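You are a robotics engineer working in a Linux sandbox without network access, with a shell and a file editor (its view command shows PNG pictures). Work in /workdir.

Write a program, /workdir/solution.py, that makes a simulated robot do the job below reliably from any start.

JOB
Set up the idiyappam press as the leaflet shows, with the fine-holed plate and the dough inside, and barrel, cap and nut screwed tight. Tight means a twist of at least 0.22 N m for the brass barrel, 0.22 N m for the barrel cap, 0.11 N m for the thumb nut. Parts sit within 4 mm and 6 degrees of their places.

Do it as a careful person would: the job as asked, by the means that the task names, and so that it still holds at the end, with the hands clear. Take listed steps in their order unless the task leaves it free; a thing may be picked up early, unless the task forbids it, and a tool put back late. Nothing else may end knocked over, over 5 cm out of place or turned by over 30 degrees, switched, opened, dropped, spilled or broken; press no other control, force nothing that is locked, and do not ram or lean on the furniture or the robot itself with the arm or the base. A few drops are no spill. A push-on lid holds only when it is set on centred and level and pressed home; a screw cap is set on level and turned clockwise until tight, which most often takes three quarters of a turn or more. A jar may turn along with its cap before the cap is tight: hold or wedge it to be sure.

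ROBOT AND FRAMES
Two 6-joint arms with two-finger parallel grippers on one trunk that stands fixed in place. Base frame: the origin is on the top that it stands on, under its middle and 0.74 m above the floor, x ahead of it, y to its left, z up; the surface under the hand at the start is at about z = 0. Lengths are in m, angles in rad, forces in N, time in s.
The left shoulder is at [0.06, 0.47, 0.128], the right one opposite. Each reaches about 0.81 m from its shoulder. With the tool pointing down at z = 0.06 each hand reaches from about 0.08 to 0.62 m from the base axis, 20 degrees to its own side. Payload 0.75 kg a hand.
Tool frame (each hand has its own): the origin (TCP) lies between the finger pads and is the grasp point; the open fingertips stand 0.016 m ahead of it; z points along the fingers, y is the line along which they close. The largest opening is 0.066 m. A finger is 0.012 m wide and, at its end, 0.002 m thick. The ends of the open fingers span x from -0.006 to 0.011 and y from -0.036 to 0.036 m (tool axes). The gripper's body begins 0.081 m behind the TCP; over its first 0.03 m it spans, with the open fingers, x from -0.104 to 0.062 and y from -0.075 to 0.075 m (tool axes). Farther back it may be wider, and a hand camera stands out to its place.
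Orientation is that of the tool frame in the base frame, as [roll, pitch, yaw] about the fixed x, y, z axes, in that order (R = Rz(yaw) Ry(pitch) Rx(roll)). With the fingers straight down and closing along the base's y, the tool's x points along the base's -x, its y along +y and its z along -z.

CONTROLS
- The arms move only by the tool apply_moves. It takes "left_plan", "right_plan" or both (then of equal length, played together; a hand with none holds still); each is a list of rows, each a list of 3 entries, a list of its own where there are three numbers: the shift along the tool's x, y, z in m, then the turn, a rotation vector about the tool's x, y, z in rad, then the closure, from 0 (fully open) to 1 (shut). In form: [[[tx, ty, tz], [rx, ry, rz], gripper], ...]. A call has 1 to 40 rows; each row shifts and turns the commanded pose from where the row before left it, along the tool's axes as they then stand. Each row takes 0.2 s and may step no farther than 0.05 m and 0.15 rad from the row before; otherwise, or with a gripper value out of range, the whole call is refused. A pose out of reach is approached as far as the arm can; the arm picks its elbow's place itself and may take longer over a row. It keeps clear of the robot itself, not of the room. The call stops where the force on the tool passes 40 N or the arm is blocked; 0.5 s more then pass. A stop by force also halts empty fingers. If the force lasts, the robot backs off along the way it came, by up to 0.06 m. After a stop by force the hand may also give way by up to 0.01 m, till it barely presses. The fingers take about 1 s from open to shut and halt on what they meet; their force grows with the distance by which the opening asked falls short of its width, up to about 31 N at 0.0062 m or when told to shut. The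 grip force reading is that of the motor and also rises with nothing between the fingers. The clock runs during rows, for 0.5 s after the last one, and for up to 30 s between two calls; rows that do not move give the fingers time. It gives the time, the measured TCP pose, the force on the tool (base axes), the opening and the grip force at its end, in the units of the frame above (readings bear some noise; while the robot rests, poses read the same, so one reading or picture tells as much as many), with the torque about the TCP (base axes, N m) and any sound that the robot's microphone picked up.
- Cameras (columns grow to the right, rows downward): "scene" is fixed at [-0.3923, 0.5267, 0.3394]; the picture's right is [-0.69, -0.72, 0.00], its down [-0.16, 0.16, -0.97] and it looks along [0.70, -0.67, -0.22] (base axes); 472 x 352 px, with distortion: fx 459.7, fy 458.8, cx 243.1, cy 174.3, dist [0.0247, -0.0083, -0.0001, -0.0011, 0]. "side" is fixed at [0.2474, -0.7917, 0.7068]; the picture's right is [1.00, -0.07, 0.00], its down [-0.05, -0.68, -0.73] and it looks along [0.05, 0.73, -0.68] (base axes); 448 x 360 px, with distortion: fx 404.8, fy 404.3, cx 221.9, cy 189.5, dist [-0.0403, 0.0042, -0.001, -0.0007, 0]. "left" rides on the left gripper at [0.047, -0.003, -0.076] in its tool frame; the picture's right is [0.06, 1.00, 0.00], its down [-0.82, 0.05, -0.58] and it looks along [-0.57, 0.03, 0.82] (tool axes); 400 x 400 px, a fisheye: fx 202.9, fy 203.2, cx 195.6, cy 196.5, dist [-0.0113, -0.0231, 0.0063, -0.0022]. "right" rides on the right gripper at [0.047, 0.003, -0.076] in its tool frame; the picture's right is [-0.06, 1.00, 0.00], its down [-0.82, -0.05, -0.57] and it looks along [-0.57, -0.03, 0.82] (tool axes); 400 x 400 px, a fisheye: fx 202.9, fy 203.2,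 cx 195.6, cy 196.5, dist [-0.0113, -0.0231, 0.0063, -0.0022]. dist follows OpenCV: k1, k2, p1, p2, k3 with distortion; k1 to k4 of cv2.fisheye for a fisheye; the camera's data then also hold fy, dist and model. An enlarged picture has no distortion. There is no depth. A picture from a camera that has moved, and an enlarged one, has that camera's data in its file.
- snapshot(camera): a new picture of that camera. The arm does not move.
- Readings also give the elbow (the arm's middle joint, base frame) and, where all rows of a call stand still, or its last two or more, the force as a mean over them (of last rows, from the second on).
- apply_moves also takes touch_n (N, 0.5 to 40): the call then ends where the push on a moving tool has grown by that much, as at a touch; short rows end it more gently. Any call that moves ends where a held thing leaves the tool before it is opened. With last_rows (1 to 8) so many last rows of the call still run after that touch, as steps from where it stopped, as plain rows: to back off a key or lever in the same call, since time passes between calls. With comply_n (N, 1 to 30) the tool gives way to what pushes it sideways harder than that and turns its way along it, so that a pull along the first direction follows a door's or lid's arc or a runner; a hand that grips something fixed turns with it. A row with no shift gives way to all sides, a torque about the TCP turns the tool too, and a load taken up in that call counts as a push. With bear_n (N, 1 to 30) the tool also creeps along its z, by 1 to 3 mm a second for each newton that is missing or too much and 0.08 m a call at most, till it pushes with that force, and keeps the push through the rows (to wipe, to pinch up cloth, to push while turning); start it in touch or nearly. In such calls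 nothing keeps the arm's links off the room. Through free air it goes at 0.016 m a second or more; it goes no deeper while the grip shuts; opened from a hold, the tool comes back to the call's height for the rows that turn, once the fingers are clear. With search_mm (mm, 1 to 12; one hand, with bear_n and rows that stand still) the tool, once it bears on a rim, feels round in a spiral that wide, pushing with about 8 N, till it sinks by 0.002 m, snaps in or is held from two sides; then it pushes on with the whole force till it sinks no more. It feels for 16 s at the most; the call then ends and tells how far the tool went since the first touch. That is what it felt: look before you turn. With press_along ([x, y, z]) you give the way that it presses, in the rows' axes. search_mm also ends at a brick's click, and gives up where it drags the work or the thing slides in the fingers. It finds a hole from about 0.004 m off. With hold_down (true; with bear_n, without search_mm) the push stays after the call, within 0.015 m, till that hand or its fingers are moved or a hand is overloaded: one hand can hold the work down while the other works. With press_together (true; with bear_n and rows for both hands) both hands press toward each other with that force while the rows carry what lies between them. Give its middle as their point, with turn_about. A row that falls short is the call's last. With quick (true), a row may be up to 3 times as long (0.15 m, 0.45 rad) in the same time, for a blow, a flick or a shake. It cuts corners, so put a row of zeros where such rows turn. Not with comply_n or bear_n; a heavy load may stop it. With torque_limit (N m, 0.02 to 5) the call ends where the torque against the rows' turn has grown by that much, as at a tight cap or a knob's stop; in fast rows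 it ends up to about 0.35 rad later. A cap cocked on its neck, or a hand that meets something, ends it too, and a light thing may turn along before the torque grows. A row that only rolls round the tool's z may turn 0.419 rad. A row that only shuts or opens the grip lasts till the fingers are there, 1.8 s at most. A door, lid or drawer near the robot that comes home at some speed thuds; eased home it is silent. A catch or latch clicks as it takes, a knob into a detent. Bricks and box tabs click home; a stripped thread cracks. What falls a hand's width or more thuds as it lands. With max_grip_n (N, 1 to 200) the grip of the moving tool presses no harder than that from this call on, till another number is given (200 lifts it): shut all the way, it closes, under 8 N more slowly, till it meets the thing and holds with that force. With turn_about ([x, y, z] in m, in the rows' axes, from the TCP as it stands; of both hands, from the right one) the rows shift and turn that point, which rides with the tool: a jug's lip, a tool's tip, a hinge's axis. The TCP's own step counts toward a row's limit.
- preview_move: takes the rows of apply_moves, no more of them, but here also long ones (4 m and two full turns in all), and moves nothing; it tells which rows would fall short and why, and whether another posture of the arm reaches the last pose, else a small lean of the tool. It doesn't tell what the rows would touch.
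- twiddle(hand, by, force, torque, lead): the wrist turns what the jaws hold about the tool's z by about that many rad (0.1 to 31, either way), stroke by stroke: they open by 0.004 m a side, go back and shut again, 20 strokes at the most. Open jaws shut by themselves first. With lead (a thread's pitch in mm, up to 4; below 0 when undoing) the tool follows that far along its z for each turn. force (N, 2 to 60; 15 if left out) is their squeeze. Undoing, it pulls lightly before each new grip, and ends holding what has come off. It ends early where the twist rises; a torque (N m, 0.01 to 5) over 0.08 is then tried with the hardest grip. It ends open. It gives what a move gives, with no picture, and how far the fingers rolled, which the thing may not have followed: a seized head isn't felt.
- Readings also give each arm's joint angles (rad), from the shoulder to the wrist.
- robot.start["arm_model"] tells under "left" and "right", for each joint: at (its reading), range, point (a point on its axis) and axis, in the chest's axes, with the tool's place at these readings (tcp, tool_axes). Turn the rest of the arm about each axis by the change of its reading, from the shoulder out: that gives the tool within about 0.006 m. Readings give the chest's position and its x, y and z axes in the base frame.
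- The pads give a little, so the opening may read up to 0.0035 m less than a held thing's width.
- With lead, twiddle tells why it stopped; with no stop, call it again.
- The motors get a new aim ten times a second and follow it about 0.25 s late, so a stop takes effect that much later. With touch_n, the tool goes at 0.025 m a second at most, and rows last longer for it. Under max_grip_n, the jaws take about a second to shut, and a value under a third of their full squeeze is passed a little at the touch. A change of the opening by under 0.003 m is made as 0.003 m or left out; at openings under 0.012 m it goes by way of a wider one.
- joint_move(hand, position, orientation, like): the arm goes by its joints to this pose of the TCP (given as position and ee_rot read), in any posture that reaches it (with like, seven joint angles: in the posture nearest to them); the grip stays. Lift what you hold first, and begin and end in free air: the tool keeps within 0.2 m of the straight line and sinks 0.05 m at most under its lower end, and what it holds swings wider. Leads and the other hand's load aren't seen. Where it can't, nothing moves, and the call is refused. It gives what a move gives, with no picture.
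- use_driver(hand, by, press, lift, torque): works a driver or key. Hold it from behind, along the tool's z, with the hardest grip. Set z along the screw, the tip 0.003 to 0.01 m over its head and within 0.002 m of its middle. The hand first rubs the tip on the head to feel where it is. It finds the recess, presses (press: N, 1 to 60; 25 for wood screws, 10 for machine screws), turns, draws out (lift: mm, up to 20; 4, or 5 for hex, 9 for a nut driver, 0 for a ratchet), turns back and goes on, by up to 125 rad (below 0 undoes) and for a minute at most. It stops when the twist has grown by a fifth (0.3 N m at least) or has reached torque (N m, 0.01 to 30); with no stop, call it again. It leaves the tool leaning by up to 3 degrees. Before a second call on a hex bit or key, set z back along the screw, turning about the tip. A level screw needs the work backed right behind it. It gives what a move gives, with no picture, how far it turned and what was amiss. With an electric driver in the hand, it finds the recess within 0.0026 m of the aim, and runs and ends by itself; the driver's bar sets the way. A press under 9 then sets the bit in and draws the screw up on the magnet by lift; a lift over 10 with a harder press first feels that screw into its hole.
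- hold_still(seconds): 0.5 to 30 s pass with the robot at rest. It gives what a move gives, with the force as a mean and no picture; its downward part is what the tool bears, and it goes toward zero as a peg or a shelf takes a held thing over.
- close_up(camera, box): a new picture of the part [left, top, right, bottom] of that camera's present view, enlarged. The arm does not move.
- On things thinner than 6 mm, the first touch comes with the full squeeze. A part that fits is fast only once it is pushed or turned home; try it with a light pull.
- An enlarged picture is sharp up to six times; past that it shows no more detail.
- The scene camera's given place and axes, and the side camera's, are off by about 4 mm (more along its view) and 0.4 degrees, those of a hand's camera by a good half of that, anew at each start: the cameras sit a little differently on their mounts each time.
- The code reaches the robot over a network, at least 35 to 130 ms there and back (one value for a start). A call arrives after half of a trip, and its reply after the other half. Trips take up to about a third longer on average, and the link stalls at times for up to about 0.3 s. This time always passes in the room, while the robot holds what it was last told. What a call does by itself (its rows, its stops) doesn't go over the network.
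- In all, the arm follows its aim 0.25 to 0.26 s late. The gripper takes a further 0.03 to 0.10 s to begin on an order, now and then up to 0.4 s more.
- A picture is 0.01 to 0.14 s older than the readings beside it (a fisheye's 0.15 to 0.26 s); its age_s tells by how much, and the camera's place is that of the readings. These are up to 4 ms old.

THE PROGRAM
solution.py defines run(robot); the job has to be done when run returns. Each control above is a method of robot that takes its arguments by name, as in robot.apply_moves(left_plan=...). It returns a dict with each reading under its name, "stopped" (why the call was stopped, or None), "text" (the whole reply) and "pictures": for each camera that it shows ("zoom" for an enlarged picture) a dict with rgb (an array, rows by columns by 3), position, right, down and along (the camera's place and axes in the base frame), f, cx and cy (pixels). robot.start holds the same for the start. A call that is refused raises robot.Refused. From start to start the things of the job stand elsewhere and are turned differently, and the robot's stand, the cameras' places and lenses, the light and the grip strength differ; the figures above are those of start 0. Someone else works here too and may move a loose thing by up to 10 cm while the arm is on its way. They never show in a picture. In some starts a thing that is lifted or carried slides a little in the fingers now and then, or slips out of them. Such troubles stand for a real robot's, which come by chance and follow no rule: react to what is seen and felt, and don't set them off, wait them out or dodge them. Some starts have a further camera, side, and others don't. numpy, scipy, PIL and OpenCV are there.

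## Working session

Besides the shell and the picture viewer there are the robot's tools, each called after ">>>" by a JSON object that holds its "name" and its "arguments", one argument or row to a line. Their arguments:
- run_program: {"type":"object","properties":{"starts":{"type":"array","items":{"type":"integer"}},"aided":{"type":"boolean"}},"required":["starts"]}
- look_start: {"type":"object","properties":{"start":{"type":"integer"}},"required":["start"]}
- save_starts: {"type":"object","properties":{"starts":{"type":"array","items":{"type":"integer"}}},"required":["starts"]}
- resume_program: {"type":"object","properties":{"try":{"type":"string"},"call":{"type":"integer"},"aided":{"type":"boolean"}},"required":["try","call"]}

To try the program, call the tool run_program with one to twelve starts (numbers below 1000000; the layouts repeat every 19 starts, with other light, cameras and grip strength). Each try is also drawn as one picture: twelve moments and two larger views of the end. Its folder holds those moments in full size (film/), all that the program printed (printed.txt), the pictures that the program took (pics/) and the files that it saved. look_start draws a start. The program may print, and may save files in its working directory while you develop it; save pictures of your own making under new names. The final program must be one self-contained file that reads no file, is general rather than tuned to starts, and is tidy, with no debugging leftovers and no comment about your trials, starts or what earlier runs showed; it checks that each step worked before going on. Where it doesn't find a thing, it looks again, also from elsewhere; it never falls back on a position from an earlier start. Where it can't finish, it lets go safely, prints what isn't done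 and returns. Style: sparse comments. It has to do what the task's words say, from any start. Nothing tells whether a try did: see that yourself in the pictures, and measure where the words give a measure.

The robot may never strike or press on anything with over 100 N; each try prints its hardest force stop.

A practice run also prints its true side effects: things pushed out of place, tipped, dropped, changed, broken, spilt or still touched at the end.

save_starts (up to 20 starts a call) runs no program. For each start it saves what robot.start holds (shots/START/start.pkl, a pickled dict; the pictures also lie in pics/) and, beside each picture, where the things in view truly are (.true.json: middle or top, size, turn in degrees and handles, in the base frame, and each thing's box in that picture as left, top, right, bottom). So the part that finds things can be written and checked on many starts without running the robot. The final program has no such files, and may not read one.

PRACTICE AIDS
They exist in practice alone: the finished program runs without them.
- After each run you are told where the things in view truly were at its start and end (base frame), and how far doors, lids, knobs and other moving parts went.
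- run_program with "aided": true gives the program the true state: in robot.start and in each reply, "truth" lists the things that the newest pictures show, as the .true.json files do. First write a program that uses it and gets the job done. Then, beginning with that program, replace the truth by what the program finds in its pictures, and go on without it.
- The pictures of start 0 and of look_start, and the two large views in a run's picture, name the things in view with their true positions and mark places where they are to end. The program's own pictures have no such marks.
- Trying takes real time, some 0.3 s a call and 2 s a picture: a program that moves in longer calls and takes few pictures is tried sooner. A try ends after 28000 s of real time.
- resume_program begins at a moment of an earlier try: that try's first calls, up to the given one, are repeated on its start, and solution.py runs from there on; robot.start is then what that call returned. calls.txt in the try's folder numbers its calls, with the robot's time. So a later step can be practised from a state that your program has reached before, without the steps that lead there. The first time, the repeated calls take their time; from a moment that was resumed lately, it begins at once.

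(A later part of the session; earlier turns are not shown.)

```bash
cd /workdir; cat src/g_find.py
```

```text
# ---------------------------------------------------------------- finding things

ON_TABLE = [0.01, 0.01, 0.0001, 0.002, 0.002, 0.3]
NEAR_BY = [0.008, 0.008, 0.003, 0.015, 0.015, 0.3]
ROUGHLY = [0.02, 0.02, 0.02, 0.1, 0.1, 0.3]
ANYHOW = [0.02, 0.02, 0.02, 0.3, 0.3, 0.3]


def overlap(view, thing, T):
    """How well the thing at T covers its colour in the view (None if out of sight), and a better T."""
    pieces = [view.project(apply(T, P)) for P in thing.patch.pieces]
    uv, middle = np.concatenate(pieces), apply(T, thing.patch.middle)
    if view.sample(view.free, uv).mean() < 0.55:
        return None, T
    pad = int(0.012 * view.focal[0] / norm(middle - view.eye)) + 1
    low, high = np.clip(uv.min(0) - pad, 0, None).astype(int), np.clip(uv.max(0) + pad, 0, view.size).astype(int)
    window = np.s_[low[1]:high[1], low[0]:high[0]]
    free = view.free[window]
    drawn = paint(np.zeros(free.shape, np.uint8), [piece - low for piece in pieces], 1)
    seen = view.colours[thing.colour][window] & free & (cv2.dilate(drawn, np.ones((2 * pad + 1,) * 2)) > 0)
    drawn = (drawn > 0) & free
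    if not seen.any() or not drawn.any():
        return 0.0, T
    step = (np.argwhere(seen).mean(0) - np.argwhere(drawn).mean(0))[::-1]
    shift = view.at_height(view.project(middle[None]) + step, middle[2])[0] - middle
    return (seen & drawn).sum() / (seen | drawn).sum(), shifted(T, shift)


def match(views, thing, T):
    scores = [s for s in (overlap(view, thing, T)[0] for view in views) if s is not None]
    return sum(scores) / (len(scores) + 0.2)


def turned(thing, T, angle):
    middle = pose(thing.centre(T))
    return middle @ spin(angle) @ inverse(middle) @ T


def matched(thing, T, like):
    """T turned about its own axis, as far as the thing's symmetry allows, to be most like another pose."""
    turn = heading(like[:3, 0] @ T[:3, :3])
    return T @ spin(turn - wrap(turn, thing.period) if thing.period else turn)


def is_round(thing, T):
    return not thing.period and abs(T[2, 2]) > 0.99


def align(view, thing, T):
    """T shifted and turned on the table to cover the thing's colour."""
    for angle in (0.2, 0.1, 0.05):
        options = [T] if is_round(thing, T) else [turned(thing, T, a) for a in (0, -angle, angle)]
        T = max((overlap(view, thing, S) for S in options), key=lambda result: result[0] or 0)[1]
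    return T


def blobs(view, colour):
    """Middles and areas of the patches of a colour; thin glints are left out."""
    mask = (view.colours[colour] & view.free).astype(np.uint8)
    kernel = np.ones((1 + 2 * int(view.focal[0] / 100),) * 2, np.uint8)
    mask = cv2.morphologyEx(mask, cv2.MORPH_OPEN if colour in ("steel", "white") else cv2.MORPH_CLOSE, kernel)
    _, _, stats, middles = cv2.connectedComponentsWithStats(mask)
    return [(uv, area) for uv, area in zip(middles[1:], stats[1:, 4]) if area > 25]


def guesses(view, thing, allowed):
    for (uv, area), rest in itertools.product(blobs(view, thing.colour), thing.rests):
        middle = apply(rest, thing.patch.middle)
        spot = view.at_height(uv, middle[2])[0]
        extent = np.sqrt(area) * norm(spot - view.eye) / view.focal[0]
        if allowed(spot) and 0.35 < extent / thing.patch.radius < 3:
            period = thing.period if thing.period and rest[2, 2] > 0.99 else 2 * np.pi
            angles = [0] if is_round(thing, rest) else np.arange(0, period - 0.01, 0.45)
            options = [pose(spot) @ spin(a) @ pose(-middle) @ rest for a in angles]
            scored = sorted(((overlap(view, thing, T)[0] or 0, i) for i, T in enumerate(options)), reverse=True)
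            yield from (align(view, thing, options[i]) for score, i in scored[:2] if score > 0.25)


def alike(thing, A, B):
    turn = abs(wrap(heading(A[:, 0]) - heading(B[:, 0]), thing.period or 2 * np.pi))
    return norm(A[:3, 3] - B[:3, 3]) < 0.008 and A[:3, 2] @ B[:3, 2] > 0.95 and (turn < 0.3 or is_round(thing, A))


def candidates(views, thing, allowed, hiders=(), spread=ON_TABLE):
    """The likeliest poses of the thing, best first, each with a score of colour and edges."""
    scored = [(match(views, thing, T), T) for view in views for T in guesses(view, thing, allowed)]
    distinct = []
    for score, T in sorted(scored, key=lambda item: -item[0]):
        if score > 0.25 and len(distinct) < 5 and not any(alike(thing, T, S) for S in distinct):
            distinct.append(T)
    found = []
    for T in distinct:
        near = sorted(views, key=lambda view: -(overlap(view, thing, T)[0] or 0))[:4]
        blurs = WIDE[4 - min(int(near[0].focal[0] / 100), 4):]
        fit = Fit(near, thing.shape, T, spread, hiders, blurs)
        found.append(((match(views, thing, fit.T) + fit.quality) / 2, fit.T))
    return sorted(found, key=lambda item: 0.05 * lean(item[1]) - item[0])


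def lying_at(thing, spot):
    """Poses in which the thing may rest on the table at the spot."""
    return [pose(spot * [1, 1, 0]) @ spin(a) @ rest for rest in thing.rests
            for a in ([0] if is_round(thing, rest) else around(12))]


def merit(fit):
    """A fit's quality, allowing for the finer edges that an underside has to match."""
    return fit.quality + 0.02 * lean(fit.T)


def legs_heading(sights):
    """The stand's turn that puts its legs on brass; each sight is a view and the stand's place in it."""
    legs, turns, votes = Shape(*LEGS, grain=4).points, around(120)[:40], np.zeros(40)
    for view, place in sights:
        brass = view.free * (2 * view.colours["brass"] - 1)
        votes += [view.sample(brass, view.project(place + legs @ rot_z(turn).T)).sum() for turn in turns]
    return turns[votes.argmax()]


class Strays:
    """Pictures that are 1 where a colour shows that no known thing explains, and -1 where it is absent."""

    def __init__(self, views, colour, known):
        self.views, self.pictures = views, []
        for view in views:
            grain = view.focal[0] / 150
            kernel = np.ones((int(2 * grain),) * 2)
            shown = cv2.morphologyEx(view.colours[colour].astype(np.uint8), cv2.MORPH_CLOSE, kernel)
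            pieces = [view.project(apply(thing.T, P)) for thing in known for P in thing.patch.pieces]
            self.pictures.append(cv2.GaussianBlur(paint((2.0 * shown - 1) * view.free, pieces, 0), (0, 0), grain))

    def likeliest_spots(self, count):
        grid = np.moveaxis(np.mgrid[-0.04:0.6:0.005, -0.66:0.66:0.005, 0.008:0.04:0.012], 0, -1)
        P = grid.reshape(-1, 3)
        votes = sum(view.sample(picture, view.project(P)) for view, picture in zip(self.views, self.pictures))
        votes = cv2.GaussianBlur(votes.reshape(grid.shape[:3]), (0, 0), 1.4).ravel()
        for _ in range(count):
            if votes.max() > 0.5:
                spot = P[votes.argmax()]
                votes[norm(P - spot, axis=1) < 0.06] = 0
                yield spot

    def covered(self, clouds):
        """For each cloud of points, about how much of the colour it covers, less what it covers besides."""
        middles, total = clouds.mean(1, keepdims=True), 0
        scatter = (clouds - middles).transpose(0, 2, 1) @ (clouds - middles)
        facing = np.linalg.det(scatter)[:, None, None] * inverse(scatter)
        for view, picture in zip(self.views, self.pictures):
            share = view.sample(picture, view.project(clouds.reshape(-1, 3))).reshape(len(clouds), -1).mean(1)
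            way = unit(middles - view.eye)
            total += share * np.sqrt((way @ facing * way).sum((1, 2)))
        return total

    def poses(self, thing, spot, count=300):
        """Unlike poses near the spot in which the thing covers its colour, by a random search; best first."""
        random = np.random.default_rng(0)
        X, body = (random.choice(shape.points, 90) - thing.patch.middle for shape in (thing.patch, thing.shape))
        R, p, best = Rotation.random(count, random).as_matrix(), np.tile(spot, (count, 1)), np.full(count, -np.inf)
        agility = random.choice([0, 0.5], (count, 1))  # half of them keep their turn, so that no way of lying is lost
        for step in np.geomspace(1, 0.04, 150):
            new_R = Rotation.from_rotvec(step * agility * random.normal(size=p.shape)).as_matrix() @ R
            new_p = p + step * 0.012 * random.normal(size=p.shape)
            new_p[:, 2] = np.maximum(new_p[:, 2], -(new_R[:, 2] @ body.T).min(1))
            score = self.covered(X @ new_R.transpose(0, 2, 1) + new_p[:, None])
            better = score > best
            R[better], p[better], best[better] = new_R[better], new_p[better], score[better]
        steepest, found = max(np.pi / 2, *map(lean, thing.rests)) + 0.2, []
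        for i in np.argsort(-best):
            T = pose(p[i], R[i]) @ pose(-thing.patch.middle)
            if best[i] > 0.5 * best.max() and lean(T) < steepest and all(T[:3, 2] @ S[:3, 2] < 0.93 for S in found):
                found.append(T)
        return found


def find_leaflet(views, leaflet):
    """The pose at which the sheet is pale and what lies round its lower part is not, or None."""
    face = [(x, 0, z) for x in np.linspace(-0.195, 0.195, 7) for z in (0.015, 0.06, 0.14)]
    sides = [(x, 0, z) for x in (-0.235, 0.235) for z in (0.01, 0.03, 0.06, 0.09)]
    front = [(x, -0.115, 0) for x in np.linspace(-0.2, 0.2, 7)]
    points = np.r_[apply(SHEET[1], face + sides), front]
    sign = np.r_[np.ones(len(face)), np.full(len(sides) + len(front), -1.4)]
    places = [pose((x, y, 0), rot_z(a)) for x in np.arange(0.36, 0.85, 0.018) for y in np.arange(-0.45, 0.45, 0.025)
              for a in np.arange(-2.0, -1.1, 0.08)]
    P, seen, pale = np.concatenate([apply(T, points) for T in places]), 0.3, 0
    for view in views:
        uv = view.project(P)
        free = view.sample(view.free, uv)
        seen, pale = seen + free, pale + free * (view.sample(view.colours["pale"], uv) - 0.5)
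    scores = (pale / seen).reshape(len(places), -1) @ sign / len(sign)
    if scores.max() > 0.2:
        return Fit(views, leaflet.shape, places[scores.argmax()], ON_TABLE, blurs=(5, 3, 2, 1)).T
    return None


def hole_count(view, T):
    """How many separate holes show in the face of a plate at T."""
    x, y = np.mgrid[-0.02:0.02:160j, -0.02:0.02:160j]
    top = 8 * MM if T[:3, 2] @ (view.eye - T[:3, 3]) > 0 else 0
    uv = view.project(apply(T, np.c_[x.ravel(), y.ravel(), np.full(x.size, top)]))
    face = cv2.remap(view.lab[..., 0], uv.reshape(160, 160, 2).astype(np.float32), None, cv2.INTER_LINEAR)
    ground = cv2.morphologyEx(face, cv2.MORPH_CLOSE, np.ones((15, 15)))
    dark = (face < 0.86 * ground) & (np.hypot(x, y) < 0.02)
    areas = cv2.connectedComponentsWithStats(dark.astype(np.uint8))[2][1:, 4]
    return int(((areas > 6) & (areas < 150)).sum())


def calibrate_mount(arm):
    """Finds where the camera sits on the hand from the open fingertips."""
    tips = Shape(*(Wire((FINGERTIP + [0, arm.width / 2 / MM, 0]) * [1, side, 1]) for side in (-1, 1)))
    view = arm.close_up(apply(arm.tool, tips.points), 0.006)
    view.free[:] = True
    spread = [0.003] * 3 + [0.002] * 3
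    fits = [Fit([view], tips, arm.tool @ pose((x, y, 0)), spread, blurs=WIDE)
            for x, y in itertools.product((-0.003, 0, 0.003), repeat=2)]
    best = max(fits, key=quality)
    if best.quality > 0.6:
        arm.mount = arm.seen_mount = inverse(best.T) @ view.T


def most_unlike(postures, count):
    """So many of the postures, as unlike each other as may be, in the order of the wrist's roll."""
    scaled = np.reshape(postures, (-1, 6)) * [2, 2, 2, 1.5, 1.5, 0.5]
    chosen = [0][:len(postures)]
    while len(chosen) < min(count, len(postures)):
        chosen.append(np.min([norm(scaled - scaled[i], axis=1) for i in chosen], 0).argmax())
    return sorted((postures[i] for i in chosen), key=lambda q: q[5])


def calibrate_joints(arms, sights, stand):
    """Fits the arms' joint offsets to sights (view, fit) of the stand; gives its pose and each sight's miss."""
    spread = np.tile([0.02, 0.006, 0.006, 0.045, 0.02, 0.05] + [0.0004] * 3 + [0.003] * 3, len(arms))
    floor = np.diag([0.0003 ** 2] * 3 + [0.002 ** 2] * 3)
    weights = [np.linalg.inv(np.linalg.cholesky(4 * np.linalg.inv(fit.information + np.eye(6)) + floor))
               for _, fit in sights]
    seen = [inverse(view.T) @ fit.T for view, fit in sights]

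    def settle(x):
        for arm, y in zip(arms, x[3:].reshape(-1, 12)):
            arm.offsets, arm.mount = y[:6], nudge(arm.seen_mount, y[6:])
        T = pose((x[0], x[1], 0), rot_z(x[2]))
        return T, [gap(view.arm.tool_at(view.q) @ view.arm.mount @ S, T) for (view, _), S in zip(sights, seen)]

    def residuals(x):
        return np.concatenate([W @ miss for W, miss in zip(weights, settle(x)[1])] + [x[3:] / spread])

    start = np.r_[stand[:2, 3], heading(stand[:, 0]), np.concatenate([np.r_[a.offsets, np.zeros(6)] for a in arms])]
    T, misses = settle(least_squares(residuals, start, loss="soft_l1", x_scale=0.01).x)
    for arm in arms:
        arm.read(arm.reply)
    return T, norm(np.array(misses)[:, :3], axis=1)
```

```bash
cd /workdir; cat src/j_job.py
```

```text
# ---------------------------------------------------------------- handling

UPRIGHT = [0.008, 0.008, 0.002, 0.005, 0.005, 0.3]
AT_SEAT = [0.002, 0.002, 0.002, 0.01, 0.01, 0.2]
LEVEL = [0.002, 0.002, 0.0001, 0.001, 0.001, 0.2]
ASKEW = [0.003, 0.003, 0.004, 0.06, 0.06, 0.2]
DOUBT = 0.08  # how much better a fit has to be where the part is not expected


class Handling(Cell):
    """Taking parts up and putting them down."""

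    def top(self):
        return max(part.T[2, 3] + part.length for part in (self.kit.stand, *self.fitted))

    def headroom(self, T):
        """How far a part at T has to rise to be carried over the press; the arm may dip as it changes its way."""
        return self.top() + (0.026 if self.top() < 0.2 else 0.014) - T[2, 3]

    def is_over_press(self, T):
        return apart(T, self.kit.stand.T) < 0.04 and T[2, 3] > 0.04

    def is_seen(self, view, thing, fit, doubt=0.0):
        """Whether a fit is to be believed; the stand's empty head has the plate's outline, but not its holes."""
        if thing is self.kit.plate and self.is_over_press(fit.T) and hole_count(view, fit.T) < MANY_HOLES:
            return False
        return fit.quality > thing.least_fit + doubt

    def look_at(self, arm, thing, spread=NEAR_BY, made_of=()):
        """Corrects the thing's pose from a close-up; tells whether it was seen."""
        view = arm.close_up(apply(thing.T, thing.shape.points), 0.012)
        fit = best_fit([view], thing.shape, thing.T, spread, self.hiders(thing, *made_of))
        if not self.is_seen(view, thing, fit):
            return False
        thing.T = fit.T if thing.period else matched(thing, fit.T, thing.T)
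        return True

    def see(self, arm, part):
        if not self.look_at(arm, part):
            raise Trouble(f"the {part.name} is not where it was")

    def look_in_hand(self, arm):
        """Corrects the load's pose between the fingers, where it may have slid down; tells whether it was seen."""
        part, shape = arm.load, arm.load.shape
        if part is self.kit.dough:
            arm.in_hand = arm.in_hand @ spin(heading(arm.in_hand[1]) - np.pi / 2)
            part.T = arm.tool @ arm.in_hand
            shape = Shape((DOUGH, np.diag([1, min((arm.width + MM) / part.width, 1), 1, 1])))
        view = arm.close_up(apply(part.T, shape.points), 0.008)
        spread = [0.003, 0.001, 0.003, 0.015, part.sway, 0.05]
        for slid in np.arange(0, 0.35 * part.length, 0.007):
            fit = best_fit([view], shape, shifted(part.T, -slid * UP), spread, axes=view.tool[:3, :3])
            if fit.quality > part.least_fit + DOUBT * bool(slid):
                part.T, arm.in_hand = fit.T, inverse(view.tool) @ fit.T
                return True
        return False

    def approach(self, arm, part, G, away, opening):
        """Brings the open hand to the grip G, looking at the part on the way."""
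        arm.open_to(opening)
        self.travel(arm, backed(part.T @ G, away))
        for distance in (0.4 * away, 0, 0):
            before = part.T
            self.see(arm, part)
            if part.period != np.pi:
                G = spin(heading(before[:3, 0] @ part.T[:3, :3])) @ G
            miss = norm(gap(part.T @ G, arm.tool)[:3])
            if distance or miss > 0.005:
                arm.slide(backed(part.T @ G, distance), rest=2)
            elif miss > 1.2 * MM:
                arm.settle(part.T @ G, 1.2 * MM)

    def close_on(self, arm, part):
        arm.shut(part.squeeze)
        if not part.fills(arm.width):
            raise Trouble(f"the {part.name} is not between the fingers")

    def pick(self, arm, part, G):
        on_press = self.is_over_press(part.T)
        self.park(arm.mate)
        self.approach(arm, part, G, part.away if on_press else APPROACH, part.opening)
        self.close_on(arm, part)
        arm.in_hand = inverse(arm.tool) @ part.T
        arm.in_hand[1, 3] -= apply(arm.in_hand, part.height * UP)[1]
        rested = not on_press and any(abs(lean(rest) - lean(part.T)) < 0.1 for rest in part.rests)
        arm.load, arm.taken_from = part, (part.T, inverse(arm.in_hand)) if rested else None
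        lift = max(self.headroom(part.T), 0.015) if on_press else LIFT
        arm.slide(shifted(arm.tool, lift * UP), rest=2)
        self.look_in_hand(arm)

    def let_go(self, arm, away=APPROACH):
        part, arm.load, arm.in_hand = arm.load, None, None
        arm.open_to(part.opening, rest=1)
        arm.slide(backed(arm.tool, away), rest=2)

    def put_down(self, arm, T, G):
        part = arm.load
        goal = T @ G @ arm.in_hand
        goal = pose(T[:3, 3], swing(goal[:3, 2], T[:3, 2]) @ goal[:3, :3])
        self.travel(arm, arm.holding(shifted(goal, LIFT * UP)))
        self.look_in_hand(arm)
        goal = matched(part, goal, part.T)
        arm.slide(arm.holding(shifted(goal, -MM * UP)), step=0.008, rest=2, free=False)
        self.let_go(arm)
        part.T = goal
        self.look_at(arm, part)

    def draw_out(self, part, rooms):
        """Slides a part that no hand can take to an opener place, with the shut fingers pressed just past its top."""
        ways = [] if self.is_over_press(part.T) else rakes(part, rooms)
        if not ways:
            raise Trouble(f"neither hand can take the {part.name}")
        arm, tool, shift = ways[0]
        self.park(arm.mate)
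        arm.open_to(0)
        self.travel(arm, shifted(tool, shift + LIFT * UP))
        self.see(arm, part)
        ways = rakes(part, [self.room(arm, part)])[:12]
        for veer, (_, tool, shift) in itertools.product((0, -0.4, 0.4, -0.8, 0.8), ways):
            past = -0.007 * rot_z(veer) @ unit(shift)
            corners = (shift, LIFT), (0.4 * shift, 0.01), (1.5 * past, 0.007), (1.5 * past, -0.006), (shift, -0.006)
            if arm.is_allowed([shifted(tool, d + z * UP) for d, z in corners]):
                break
        else:
            raise Trouble(f"no fingertip gets down to the {part.name}")
        self.travel(arm, shifted(tool, shift + LIFT * UP))
        arm.slide(shifted(tool, 0.4 * shift + 0.012 * UP), rest=2)
        tool = shifted(tool, past)
        for height in (0.007, 0.002, -0.004):
            before = part.centre()
            self.look_at(arm, part)
            tool = shifted(tool, part.centre() - before)
            arm.slide(shifted(tool, height * UP), step=0.004, rest=2, free=height > 0)
        arm.trace(line(shifted(tool, -0.004 * UP), shifted(tool, shift - 0.004 * UP), 0.005), rest=1, free=False)
        arm.slide(shifted(tool, shift + LIFT * UP), rest=2)
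        if not self.search([arm.close_up(part.centre() + np.outer([0, 1], shift), 2 * part.shape.radius)], part):
            raise Trouble(f"the {part.name} is not seen where it was drawn to")

    def set_aside(self, arm):
        """Puts the load back where it was, or on a free spot; if it doesn't come off the press, it is left there."""
        part, room = arm.load, self.room(arm)
        if self.is_over_press(part.T):
            try:
                arm.slide(shifted(arm.tool, max(self.headroom(part.T), 0) * UP), step=0.005)
            except Trouble:
                return self.let_go(arm, part.away)
        G = inverse(arm.in_hand)
        rest = min(part.rests, key=lambda rest: abs(lean(rest) - lean(part.T)))
        spots = [(T, G) for T in free_places(part, rest, room, around(8))]
        for place in [arm.taken_from] * bool(arm.taken_from) + spots:
            qs = [arm.reach(backed(place[0] @ place[1], away)) for away in (0, APPROACH)]
            if arm.load and all(q is not None and room.gap(q, part.opening) > 2 * MM for q in qs):
                with contextlib.suppress(Trouble):
                    return self.put_down(arm, *place)
            if arm.load and not part.fills(arm.width):
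                return None
        raise Trouble(f"there is no place to put the {part.name} down")

    def lay_handle_flat(self):
        """Lifts the handle off its narrow side and lets it go aslant, to tip over; tells whether a hand could."""
        handle, bar = self.kit.handle, self.kit.handle_on_edge
        bar.T = handle.T @ spin(np.pi * (handle.T[2, 1] < 0)) @ inverse(handle.rests[1])
        options = [(cost, arm, G) for (arm, _), (cost, G) in holds(bar, bar.T, self.rooms(handle), slant=0.6).items()]
        if options:
            (_, arm, G), handle.T = min(options, key=cheapest), None
            self.pick(arm, bar, G)
            self.set_aside(arm)
            if not self.find([arm.close_up(apply(bar.T, bar.shape.points), 0.03)], handle):
                raise Trouble("the handle is not seen where it was laid")
        return bool(options)

    def free_hands(self):
        """Empties both hands without dropping anything and draws them back."""
        for arm in self.arms:
            if arm.load and arm.load.fills(arm.width):
                self.set_aside(arm)
            arm.load = arm.in_hand = None
            if self.kit.stand.T is not None and self.room(arm).gap(arm.q, arm.width) < 0.012:
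                arm.open_to(arm.width + 0.02, rest=1)
                for away in (0.025, 0.02, 0.02):
                    with contextlib.suppress(Trouble):
                        arm.slide(backed(arm.tool, away))
            arm.open_to(OPENING)


# ---------------------------------------------------------------- the job

STROKE = 5.2
SQUARE_TOP = 0.014  # above the handle's seat
FEELING = ((0.0065, 95, 15), (0.0015, 19, 9))  # the handle's height, and its turn forth and back in degrees
STEM_HOLD, HANDLE_HOLD = ((-0.003, 0, 0.042), (0, 0.08)), ((-0.064, 0, 0.008), (0, -0.15, -0.3))
LOOKS = np.array([(45, 28, 0), (25, 25, 35), (45, 55, 20), (-60, 0, 0), (10, 20, 50), (0, 60, 40), (20, 20, 0),
                  (0, 0, 0)]) * MM


class Job(Handling):
    def __init__(self, robot):
        super().__init__(robot)
        self.to_do, self.tight = list(self.kit.parts), []

    def upright_arm(self, T, slack):
        """The arm that works best pointing straight down over the stand at T, or None."""
        costs = {}
        for arm in self.arms:
            R = rot_z(heading(T[:3, 3] - arm.shoulder)) @ DOWN
            qs = [arm.reach(pose(T[:3, 3] + z * UP, R), slack) for z in (0.12, 0.265)]
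            if all(q is not None for q in qs):
                costs[arm] = strain(qs[1])
        return min(costs, key=costs.get, default=None)

    def turner(self):
        arm = self.upright_arm(self.kit.stand.T, 0.2)
        if arm is None:
            raise Trouble("no hand reaches over the press")
        return arm

    def roomy(self, shifts, *ignored):
        """Those shifts that the stand has room for, each with a cost."""
        stand = self.kit.stand
        room = self.room(self.arms[0], stand, *self.fitted, *ignored, alone=True)
        for shift in shifts:
            space = min(room.load_gap(stand.shape, T) for T in line(stand.T, shifted(stand.T, shift), 0.02))
            if space > 0.004:
                yield 20 * norm(shift) + 3 * np.exp(-space / 0.01), shift

    def slide_stand(self, arm, G, shift, guide, held, lift=0.0):
        """Slides the stand by one of its pieces, with the grip G in the guide's frame."""
        self.park(arm.mate)
        self.approach(arm, guide, G, APPROACH, held.opening)
        self.close_on(arm, held)
        self.move_press(shifted(self.kit.stand.T, arm.drag(shift, lift)))
        arm.open_to(held.opening, rest=1)
        arm.slide(backed(arm.tool, APPROACH), rest=2)
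        self.look_at_press(arm)

    def place_stand(self):
        """Slides the stand, as little as will do, if no hand can screw the parts on where it is."""
        kit, stand = self.kit, self.kit.stand
        if self.upright_arm(stand.T, 0.2 if self.fitted else 0.8):
            return
        held = next((part for part in (kit.cap, kit.barrel) if part in self.fitted), stand)
        here = holds(held, held.T, self.rooms(held), slant=(30 if held is stand else 60) * DEG)
        grid = np.mgrid[-0.16:0.161:0.008, -0.16:0.161:0.008, 0:1].reshape(3, -1).T
        shifts = [shift for shift in grid if norm(shift) < 0.16 and self.upright_arm(shifted(stand.T, shift), 1.3)]
        options = [(cost + effort, arm, G, shift) for effort, shift in self.roomy(shifts)
                   for (arm, _), (cost, G) in here.items() if arm.reach(shifted(held.T @ G, shift)) is not None]
        if not options:
            raise Trouble("there is no place for the stand within reach")
        self.slide_stand(*min(options, key=cheapest)[1:], held, held)
        if self.upright_arm(stand.T, 0.5) is None:
            raise Trouble("the stand is still out of reach")

    def make_way(self, part):
        """Lifts a leg and pushes the stand off a part that lies in or by its ring; tells whether that was possible."""
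        stand, leg, options = self.kit.stand, self.kit.leg, []
        offset, wanted = (part.centre() - stand.T[:3, 3]) * [1, 1, 0], RING_RADIUS + part.shape.radius + 0.02
        if self.is_over_press(part.T) or norm(offset) > wanted - 0.01:
            return False
        lift = min(apply(part.T, part.shape.points)[:, 2].max() + 0.012, 0.048) if norm(offset) < 0.075 else 0.0
        for turn, veer in itertools.product(around(3) + np.pi / 2, np.linspace(-0.6, 0.6, 7)):
            way = stand.T[:3, :3] @ rot_z(turn + veer)[:, 0]
            if offset @ way < -0.045:
                continue
            shifts = [(offset @ way - np.sqrt(wanted ** 2 - norm(np.cross(offset, way)) ** 2)) * way]
            for (effort, shift), room in itertools.product(self.roomy(shifts, part), self.rooms(leg)):
                options += [(cost + effort + 4 * veer ** 2, room.arm, G, shift)
                            for cost, G in leg_holds(room, stand.T, turn, shift + lift * UP)]
        if options:
            self.slide_stand(*min(options, key=cheapest)[1:], stand, leg, lift)
        return bool(options)

    def seat(self, part):
        """The part's pose on the press. The handle goes on a quarter turn from there, across the hand at the stem."""
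        kit, host = self.kit, part.host
        middle = np.r_[apply(host.T, host.length * UP)[:2], host.T[2, 3] + part.seat - host.seat]
        if part is not kit.handle:
            return pose(middle)
        hold = side_hold(self.room(self.turner().mate, part, kit.plunger, kit.nut, alone=True), kit.cap, *STEM_HOLD)
        return pose(middle, rot_z(hold[0] if hold else 0))

    def fetch(self, part):
        """Gets the part into a hand, held so that it can be put on."""
        for _ in range(6):
            self.place_stand()
            if part is self.kit.handle and abs(part.T[2, 1]) > 0.8 and self.lay_handle_flat():
                continue
            rooms, T = self.rooms(part), shifted(self.seat(part), (part.drop(part.grip(0, 0)) + 0.003) * UP)
            goals = holds(part, T, rooms, 0.3, part.away, self.headroom(T) + 0.006, part.slant)
            away = part.away if self.is_over_press(part.T) else APPROACH
            hop = next_hop(part, {key: cost for key, (cost, _) in goals.items()}, rooms, away)
< truncated lines 293-322 >
...rcle(1, 0.3) + np.r_[seat[:2, 3], self.top()]
        for (rank, (ahead, beside, back)), side in itertools.product(enumerate(LOOKS), sides):
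            ways = []
            for turn in turns:
                tool = arm.holding(seat @ spin(turn))
                above = shifted(tool, self.headroom(seat) * UP)
                look = shifted(backed(above, back), [-ahead, side * beside] @ unit(above[:3, :2].T * [1, 1, 0]))
                qs = [arm.reach(T, 0.05) for T in (tool, above, look)]
                if all(q is not None for q in qs) and np.ptp(qs, axis=0).max() < 1:
                    clear = min(room.hand_gap(T, arm.width) for T in (above, look))
                    cost = sum(map(strain, qs)) + 0.1 * abs(qs[0][5]) + 3 * np.exp(-clear / 0.006) + 0.5 * rank
                    ways.append((cost, (seat @ spin(turn))[:3, :3], look, qs[2]))
            for cost, R, look, q in sorted(ways, key=cheapest)[:1]:
                options.append((cost + 8 * max(0.7 - arm.sight(q, mouth), 0), R, look))
        if not options:
            raise Trouble(f"the {arm.side} hand cannot bring the {part.name} over the press")
        return min(options, key=cheapest)[1:]

    def lower(self, arm, T, press=0.0):
        """Lowers the load to T in short stages and feels round where it is held up; tells whether it got there."""
        part = arm.load
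        drop = part.T[2, 3] - T[2, 3]
        for height in np.linspace(drop, -press, int(abs(drop + press) / 0.004) + 2)[1:]:
            goal, due = arm.holding(shifted(T, height * UP)), T[2, 3] + max(height, 0)
            arm.slide(goal, step=0.002, rest=1, free=False)
            if part.T[2, 3] - due < 2.5 * MM:
                arm.learn(arm.angles(shifted(goal, 0.6 * (arm.tool[2, 3] - goal[2, 3]) * UP)) - arm.offsets, 0.6)
            else:
                arm.feel_round(goal)
                if part.T[2, 3] - due > 4 * MM:
                    return False
        return True

    def find_square(self, arm, T):
        """Turns the handle till it has dropped over the plunger's square, and back to the middle of its play."""
        way = np.copysign(1, arm.sign * arm.q[5])
        for height, forth, back in FEELING:
            turns = way * DEG * np.r_[np.arange(0, forth, 4), np.linspace(forth, forth - back, 4)]
            arm.trace([arm.holding(shifted(T, height * UP) @ spin(a)) for a in turns], free=False)
            T = T @ spin(turns[-1])
        return T

    def handle_height(self, arm):
        handle = self.kit.handle
        view = arm.close_up(apply(handle.T, handle.shape.points), 0.012)
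        fit = best_fit([view], handle.shape, handle.T, ASKEW, self.hiders(handle))
        return handle.T[2, 3] - apply(inverse(fit.T), handle.T[:3, 3])[2]

    def set_nut_on(self, arm, T):
        """A nut that stands on the stem's tip gets down as well, but it takes the plunger and the handle with it."""
        before = self.handle_height(arm)
        self.lower(arm, T)
        for again in (False, True):
            if again:
                arm.feel_round(arm.holding(T))
            self.look_in_hand(arm)
            if arm.load.T[2, 3] - T[2, 3] + before - self.handle_height(arm) < 3.7 * MM:
                return True
        return False

    def insert(self, arm, part, T):
        """Lowers the part to its seat T, or to the start of its thread; tells whether it got there."""
        if part is self.kit.handle:
            if not self.lower(arm, shifted(T, SQUARE_TOP * UP), 0.004):
                return False
            T = self.find_square(arm, T)
        T = shifted(T, part.drop(inverse(arm.in_hand)) * UP)
        return self.set_nut_on(arm, T) if part is self.kit.nut else self.lower(arm, T, 0 if part.rim else 1.5 * MM)

    def is_seated(self, arm, part, rise):
        """Looks whether the part sits level at its place, that far above its seat."""
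        self.look_at_press(arm, part.host)
        place = pose(self.seat(part)[:3, 3] + rise * UP, rot_z(heading(part.T[:, 0])))
        for spread in (ASKEW, LEVEL):
            part.T = place
            if self.look_at(arm, part, spread) and norm(gap(part.T, place)[:3]) < 3.5 * MM and lean(part.T) < 5 * DEG:
                return True
        return False

    def put_on(self, arm, part):
        for _ in range(4):
            R, look = self.hover(arm, part)
            self.travel(arm, look)
            self.look_in_hand(arm)
            self.look_at_press(arm, part.host)
            T = pose(self.seat(part)[:3, 3], R)
            above, mouth = shifted(T, self.headroom(T) * UP), shifted(T, (self.top() - T[2, 3]) * UP)
            arm.slide(arm.holding(above), step=0.01, rest=2)
            if not self.look_in_hand(arm):
                raise Trouble(f"the {part.name} is not seen between the fingers")
            if self.lower(arm, shifted(mouth, 3 * MM * UP)):
                arm.settle(arm.holding(shifted(mouth, 2 * MM * UP)), 0.6 * MM, 3)
                if self.insert(arm, part, T):
                    T = pose(T[:3, 3] + part.rise * UP, rot_z(heading(part.T[:, 0])))
                    self.let_go(arm, part.away)
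                    part.T = T
                    if not self.is_seated(arm, part, part.rise):
                        raise Trouble(f"the {part.name} does not sit at its place")
                    return
            arm.slide(shifted(arm.tool, (above[2, 3] - part.T[2, 3]) * UP), step=0.004)
        raise Trouble(f"the {part.name} does not go down to its place")

    def take_from_above(self, arm, part, wrist):
        """Sets the open fingers round a part on the press, with the wrist rolled that far."""
        if not self.is_over_press(arm.tool) or lean(arm.tool) < np.pi - 0.1:
            level = rot_z(heading(part.T[:3, 3] - arm.shoulder) - wrist)
            part.T = pose(part.T[:3, 3], level)
            self.approach(arm, part, part.grip(0, 0), part.away, part.opening)
        sag = (part.T @ part.grip(0, 0))[2, 3] + 0.003 - arm.tool[2, 3]
        if sag > MM:
            arm.slide(shifted(arm.tool, sag * UP), rest=1, free=False)
        arm.roll(wrist - arm.sign * arm.q[5], 0.41)
        if not self.look_at(arm, part, AT_SEAT):
            raise Trouble(f"the {part.name} is not seen on the press")
        part.T = pose(part.T[:3, 3], rot_z(heading(-arm.tool[:, 0])))
        arm.settle(part.T @ part.grip(0, 0), 0.8 * MM)
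        arm.relax()

    def stroke(self, arm, part, angle, limit):
        """Turns the part clockwise with one grip; gives how far, and whether the twist reached the limit."""
        self.take_from_above(arm, part, -np.sign(angle) * STROKE / 2)
        self.close_on(arm, part)
        start = arm.q[5]
        push = 0.008 if part is not self.kit.nut and angle > 0 else 0
        stopped = arm.roll(angle, 0.14, part.pitch, push, torque_limit=limit)
        tight, turned = stopped and "torque" in str(arm.reply["stopped"]), arm.sign * (arm.q[5] - start)
        arm.relax()
        arm.open_to(part.opening)
        if stopped and not tight:
            raise Trouble(f"the {arm.side} hand was stopped while turning the {part.name}")
        return turned, tight

    def screw(self, arm, part, limit):
        """Turns the part down; tells whether the twist met the limit, and met it again at once with a new grip."""
        to_go, stops = (part.rise / part.pitch + 1.5) * 2 * np.pi, 0
        for _ in range(20):
            turned, tight = self.stroke(arm, part, STROKE, limit)
            room_left = part.T[2, 3] - part.host.T[2, 3] - (part.seat - part.host.seat)
            part.T = shifted(part.T, -np.clip(turned * part.pitch / (2 * np.pi), 0, max(room_left, 0)) * UP)
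            to_go, stops = to_go - turned, tight + stops * (tight and turned < 0.7)
            if stops > 1 or to_go < 0:
                break
        arm.slide(backed(arm.tool, part.away), rest=2)
        return stops > 1

    def screw_against(self, arm, limit, held, guide, way, G):
        """Turns the nut while the other hand holds a part from the side, with the grip G in the guide's frame."""
        helper = arm.mate
        if not self.is_over_press(arm.tool):
            self.park(arm)
        guide.T = matched(guide, guide.T, spin(way))
        self.approach(helper, guide, G, APPROACH, held.opening)
        helper.relax()
        self.close_on(helper, held)
        tight = self.screw(arm, self.kit.nut, limit)
        helper.open_to(held.opening, rest=1)
        helper.slide(backed(helper.tool, APPROACH))
        self.park(helper)
        return tight

    def screw_nut(self, arm):
        """The stem is held till the nut has clamped the handle in the middle of its play, and then the handle."""
        kit, torque = self.kit, self.kit.nut.torque
        hold = side_hold(self.room(arm.mate, kit.plunger, alone=True), kit.cap, *STEM_HOLD)
        if hold:
            self.screw_against(arm, 0.7 * torque, kit.plunger, kit.cap, *hold)
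        hold = side_hold(self.room(arm.mate, kit.handle, alone=True), kit.handle, *HANDLE_HOLD)
        if not hold:
            raise Trouble("no hand can hold the handle")
        self.turn_handle(arm, hold[0], 6 * DEG)
        return self.screw_against(arm, 1.7 * torque, kit.handle, kit.handle, *hold)

    def tighten(self, part):
        arm = self.turner()
        self.park(arm.mate)
        if not (self.screw_nut(arm) if part is self.kit.nut else self.screw(arm, part, 1.4 * part.torque)):
            raise Trouble(f"the {part.name} does not get tight")
        if not self.is_seated(arm, part, 0):
            self.stroke(arm, part, -STROKE, 2 * part.torque)
            raise Trouble(f"the {part.name} has jammed on its thread")

    def look_round(self, arm, part, offsets=(np.eye(4),), doubt=0.0):
        """Looks for the part at these poses over its seat, turned in any way; tells whether it was seen."""
        seat = pose(self.kit.stand.T[:3, 3] + part.seat * UP)
        turns = around(24)[:12] if part is self.kit.handle else [0]
        places = [seat @ offset @ spin(turn) for offset in offsets for turn in turns]
        view = arm.close_up(np.concatenate([apply(T, part.shape.points) for T in places]), 0.012)
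        fit = max((Fit([view], part.shape, T, ASKEW, self.hiders(part), WIDE[1:]) for T in places), key=quality)
        if not self.is_seen(view, part, fit, doubt):
            return False
        part.T = fit.T
        return True

    def sunk(self):
        """How far the plunger has gone into the dough."""
        return self.kit.stand.T[2, 3] + self.kit.handle.seat - self.kit.handle.T[2, 3]

    def turn_handle(self, arm, way, within):
        """Turns nut, handle and plunger as one, bearing their weight, till the handle has that heading."""
        kit = self.kit
        if not self.is_over_press(arm.tool):
            self.park(arm.mate)
            self.take_from_above(arm, kit.nut, 0)
            arm.slide(backed(arm.tool, kit.nut.away), rest=2)
        way -= heading(kit.stand.T[:, 0])
        for _ in range(5):
            if not self.look_round(arm, kit.handle):
                raise Trouble("the handle is not seen on the press")
            self.look_at_press(arm, kit.handle)
            off = wrap(heading(kit.handle.T[:, 0]) - heading(kit.stand.T[:, 0]) - way, np.pi)
            if abs(off) < within:
                return
            self.take_from_above(arm, kit.nut, -off / 2)
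            self.close_on(arm, kit.nut)
            arm.slide(shifted(arm.tool, max(self.sunk() + MM, 0) * UP), step=0.002, free=False)
            arm.roll(off, 0.08)
            arm.open_to(kit.nut.opening, rest=1)
            arm.slide(backed(arm.tool, kit.nut.away), rest=2)
        raise Trouble("the handle does not turn as it should")

    def line_up_handle(self):
        """Turns the handle to the legs as the leaflet shows, and on by sixths while the plunger sits too deep."""
        stand, handle = self.kit.stand, self.kit.handle
        nearest = round((heading(handle.T[:, 0]) - heading(stand.T[:, 0])) / (np.pi / 3))
        for sixths in range(nearest, nearest + 6):
            self.turn_handle(self.turner(), heading(stand.T[:, 0]) + sixths * np.pi / 3, 2 * DEG)
            if self.sunk() < 1.1 * MM:
                break

    def mount(self, part):
        if part not in self.fitted:
            if part.T is None:
                raise Trouble(f"the {part.name} is not to be seen")
            self.put_on(self.fetch(part), part)
            self.fitted.append(part)
        if part.torque and part not in self.tight:
            self.tighten(part)
            self.tight.append(part)
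        if part is self.kit.nut:
            self.line_up_handle()

    def find_on_press(self, part):
        """Looks for the part at its seat, askew in it and on the rim; if it sits well, it counts as put on."""
        offsets = [pose((part.rise + height) * UP) for height in (0, 0.008, 0.016)]
        offsets += [spin(a) @ pose((0.005, 0, part.rise + 0.003), rot_y(-0.22)) for a in around(6)]
        if self.kit.plunger not in self.fitted:
            offsets += [spin(a) @ pose((r, 0, self.top() - part.seat)) for r in (0.011, 0.018) for a in around(10)]
        arm = self.face(part.centre(self.seat(part)))
        if self.look_round(arm, part, offsets, DOUBT):
            seen = part.T
            if lean(seen) < 5 * DEG and self.is_seated(arm, part, part.rise):
                self.fitted.append(part)
            else:
                part.T = seen

    def recover(self, part):
        """Frees the hands and looks at everything again; a part that is not on the table may be on the press."""
        handle = self.kit.handle
        self.free_hands()
        at_press = part.T is not None and self.is_over_press(part.T)
        self.take_stock(part if self.calibrated else None)
        if handle in self.fitted:
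            self.look_round(self.face(handle.centre()), handle)
        if part not in self.fitted and (at_press or part.T is None):
            self.find_on_press(part)

    def work(self):
        """Mounts the parts in their order. After a trouble it looks at everything again and goes on from there."""
        troubles, tries = (Trouble, self.robot.Refused), 0
        while self.to_do and tries < 8:
            try:
                if tries or not self.calibrated:
                    self.recover(self.to_do[0])
                self.mount(self.to_do[0])
                self.to_do.pop(0)
                tries = 0
            except troubles as trouble:
                print(f"Trouble: {trouble}.")
                tries += 1
        with contextlib.suppress(*troubles):
            self.free_hands()
        for arm in self.arms:
            with contextlib.suppress(*troubles):
                if arm.load is None:
                    self.park(arm)


def run(robot):
    job = Job(robot)
    job.work()
    print("Not done: " + ", ".join(part.name for part in job.to_do) + "." if job.to_do else "The press is set up.")
```

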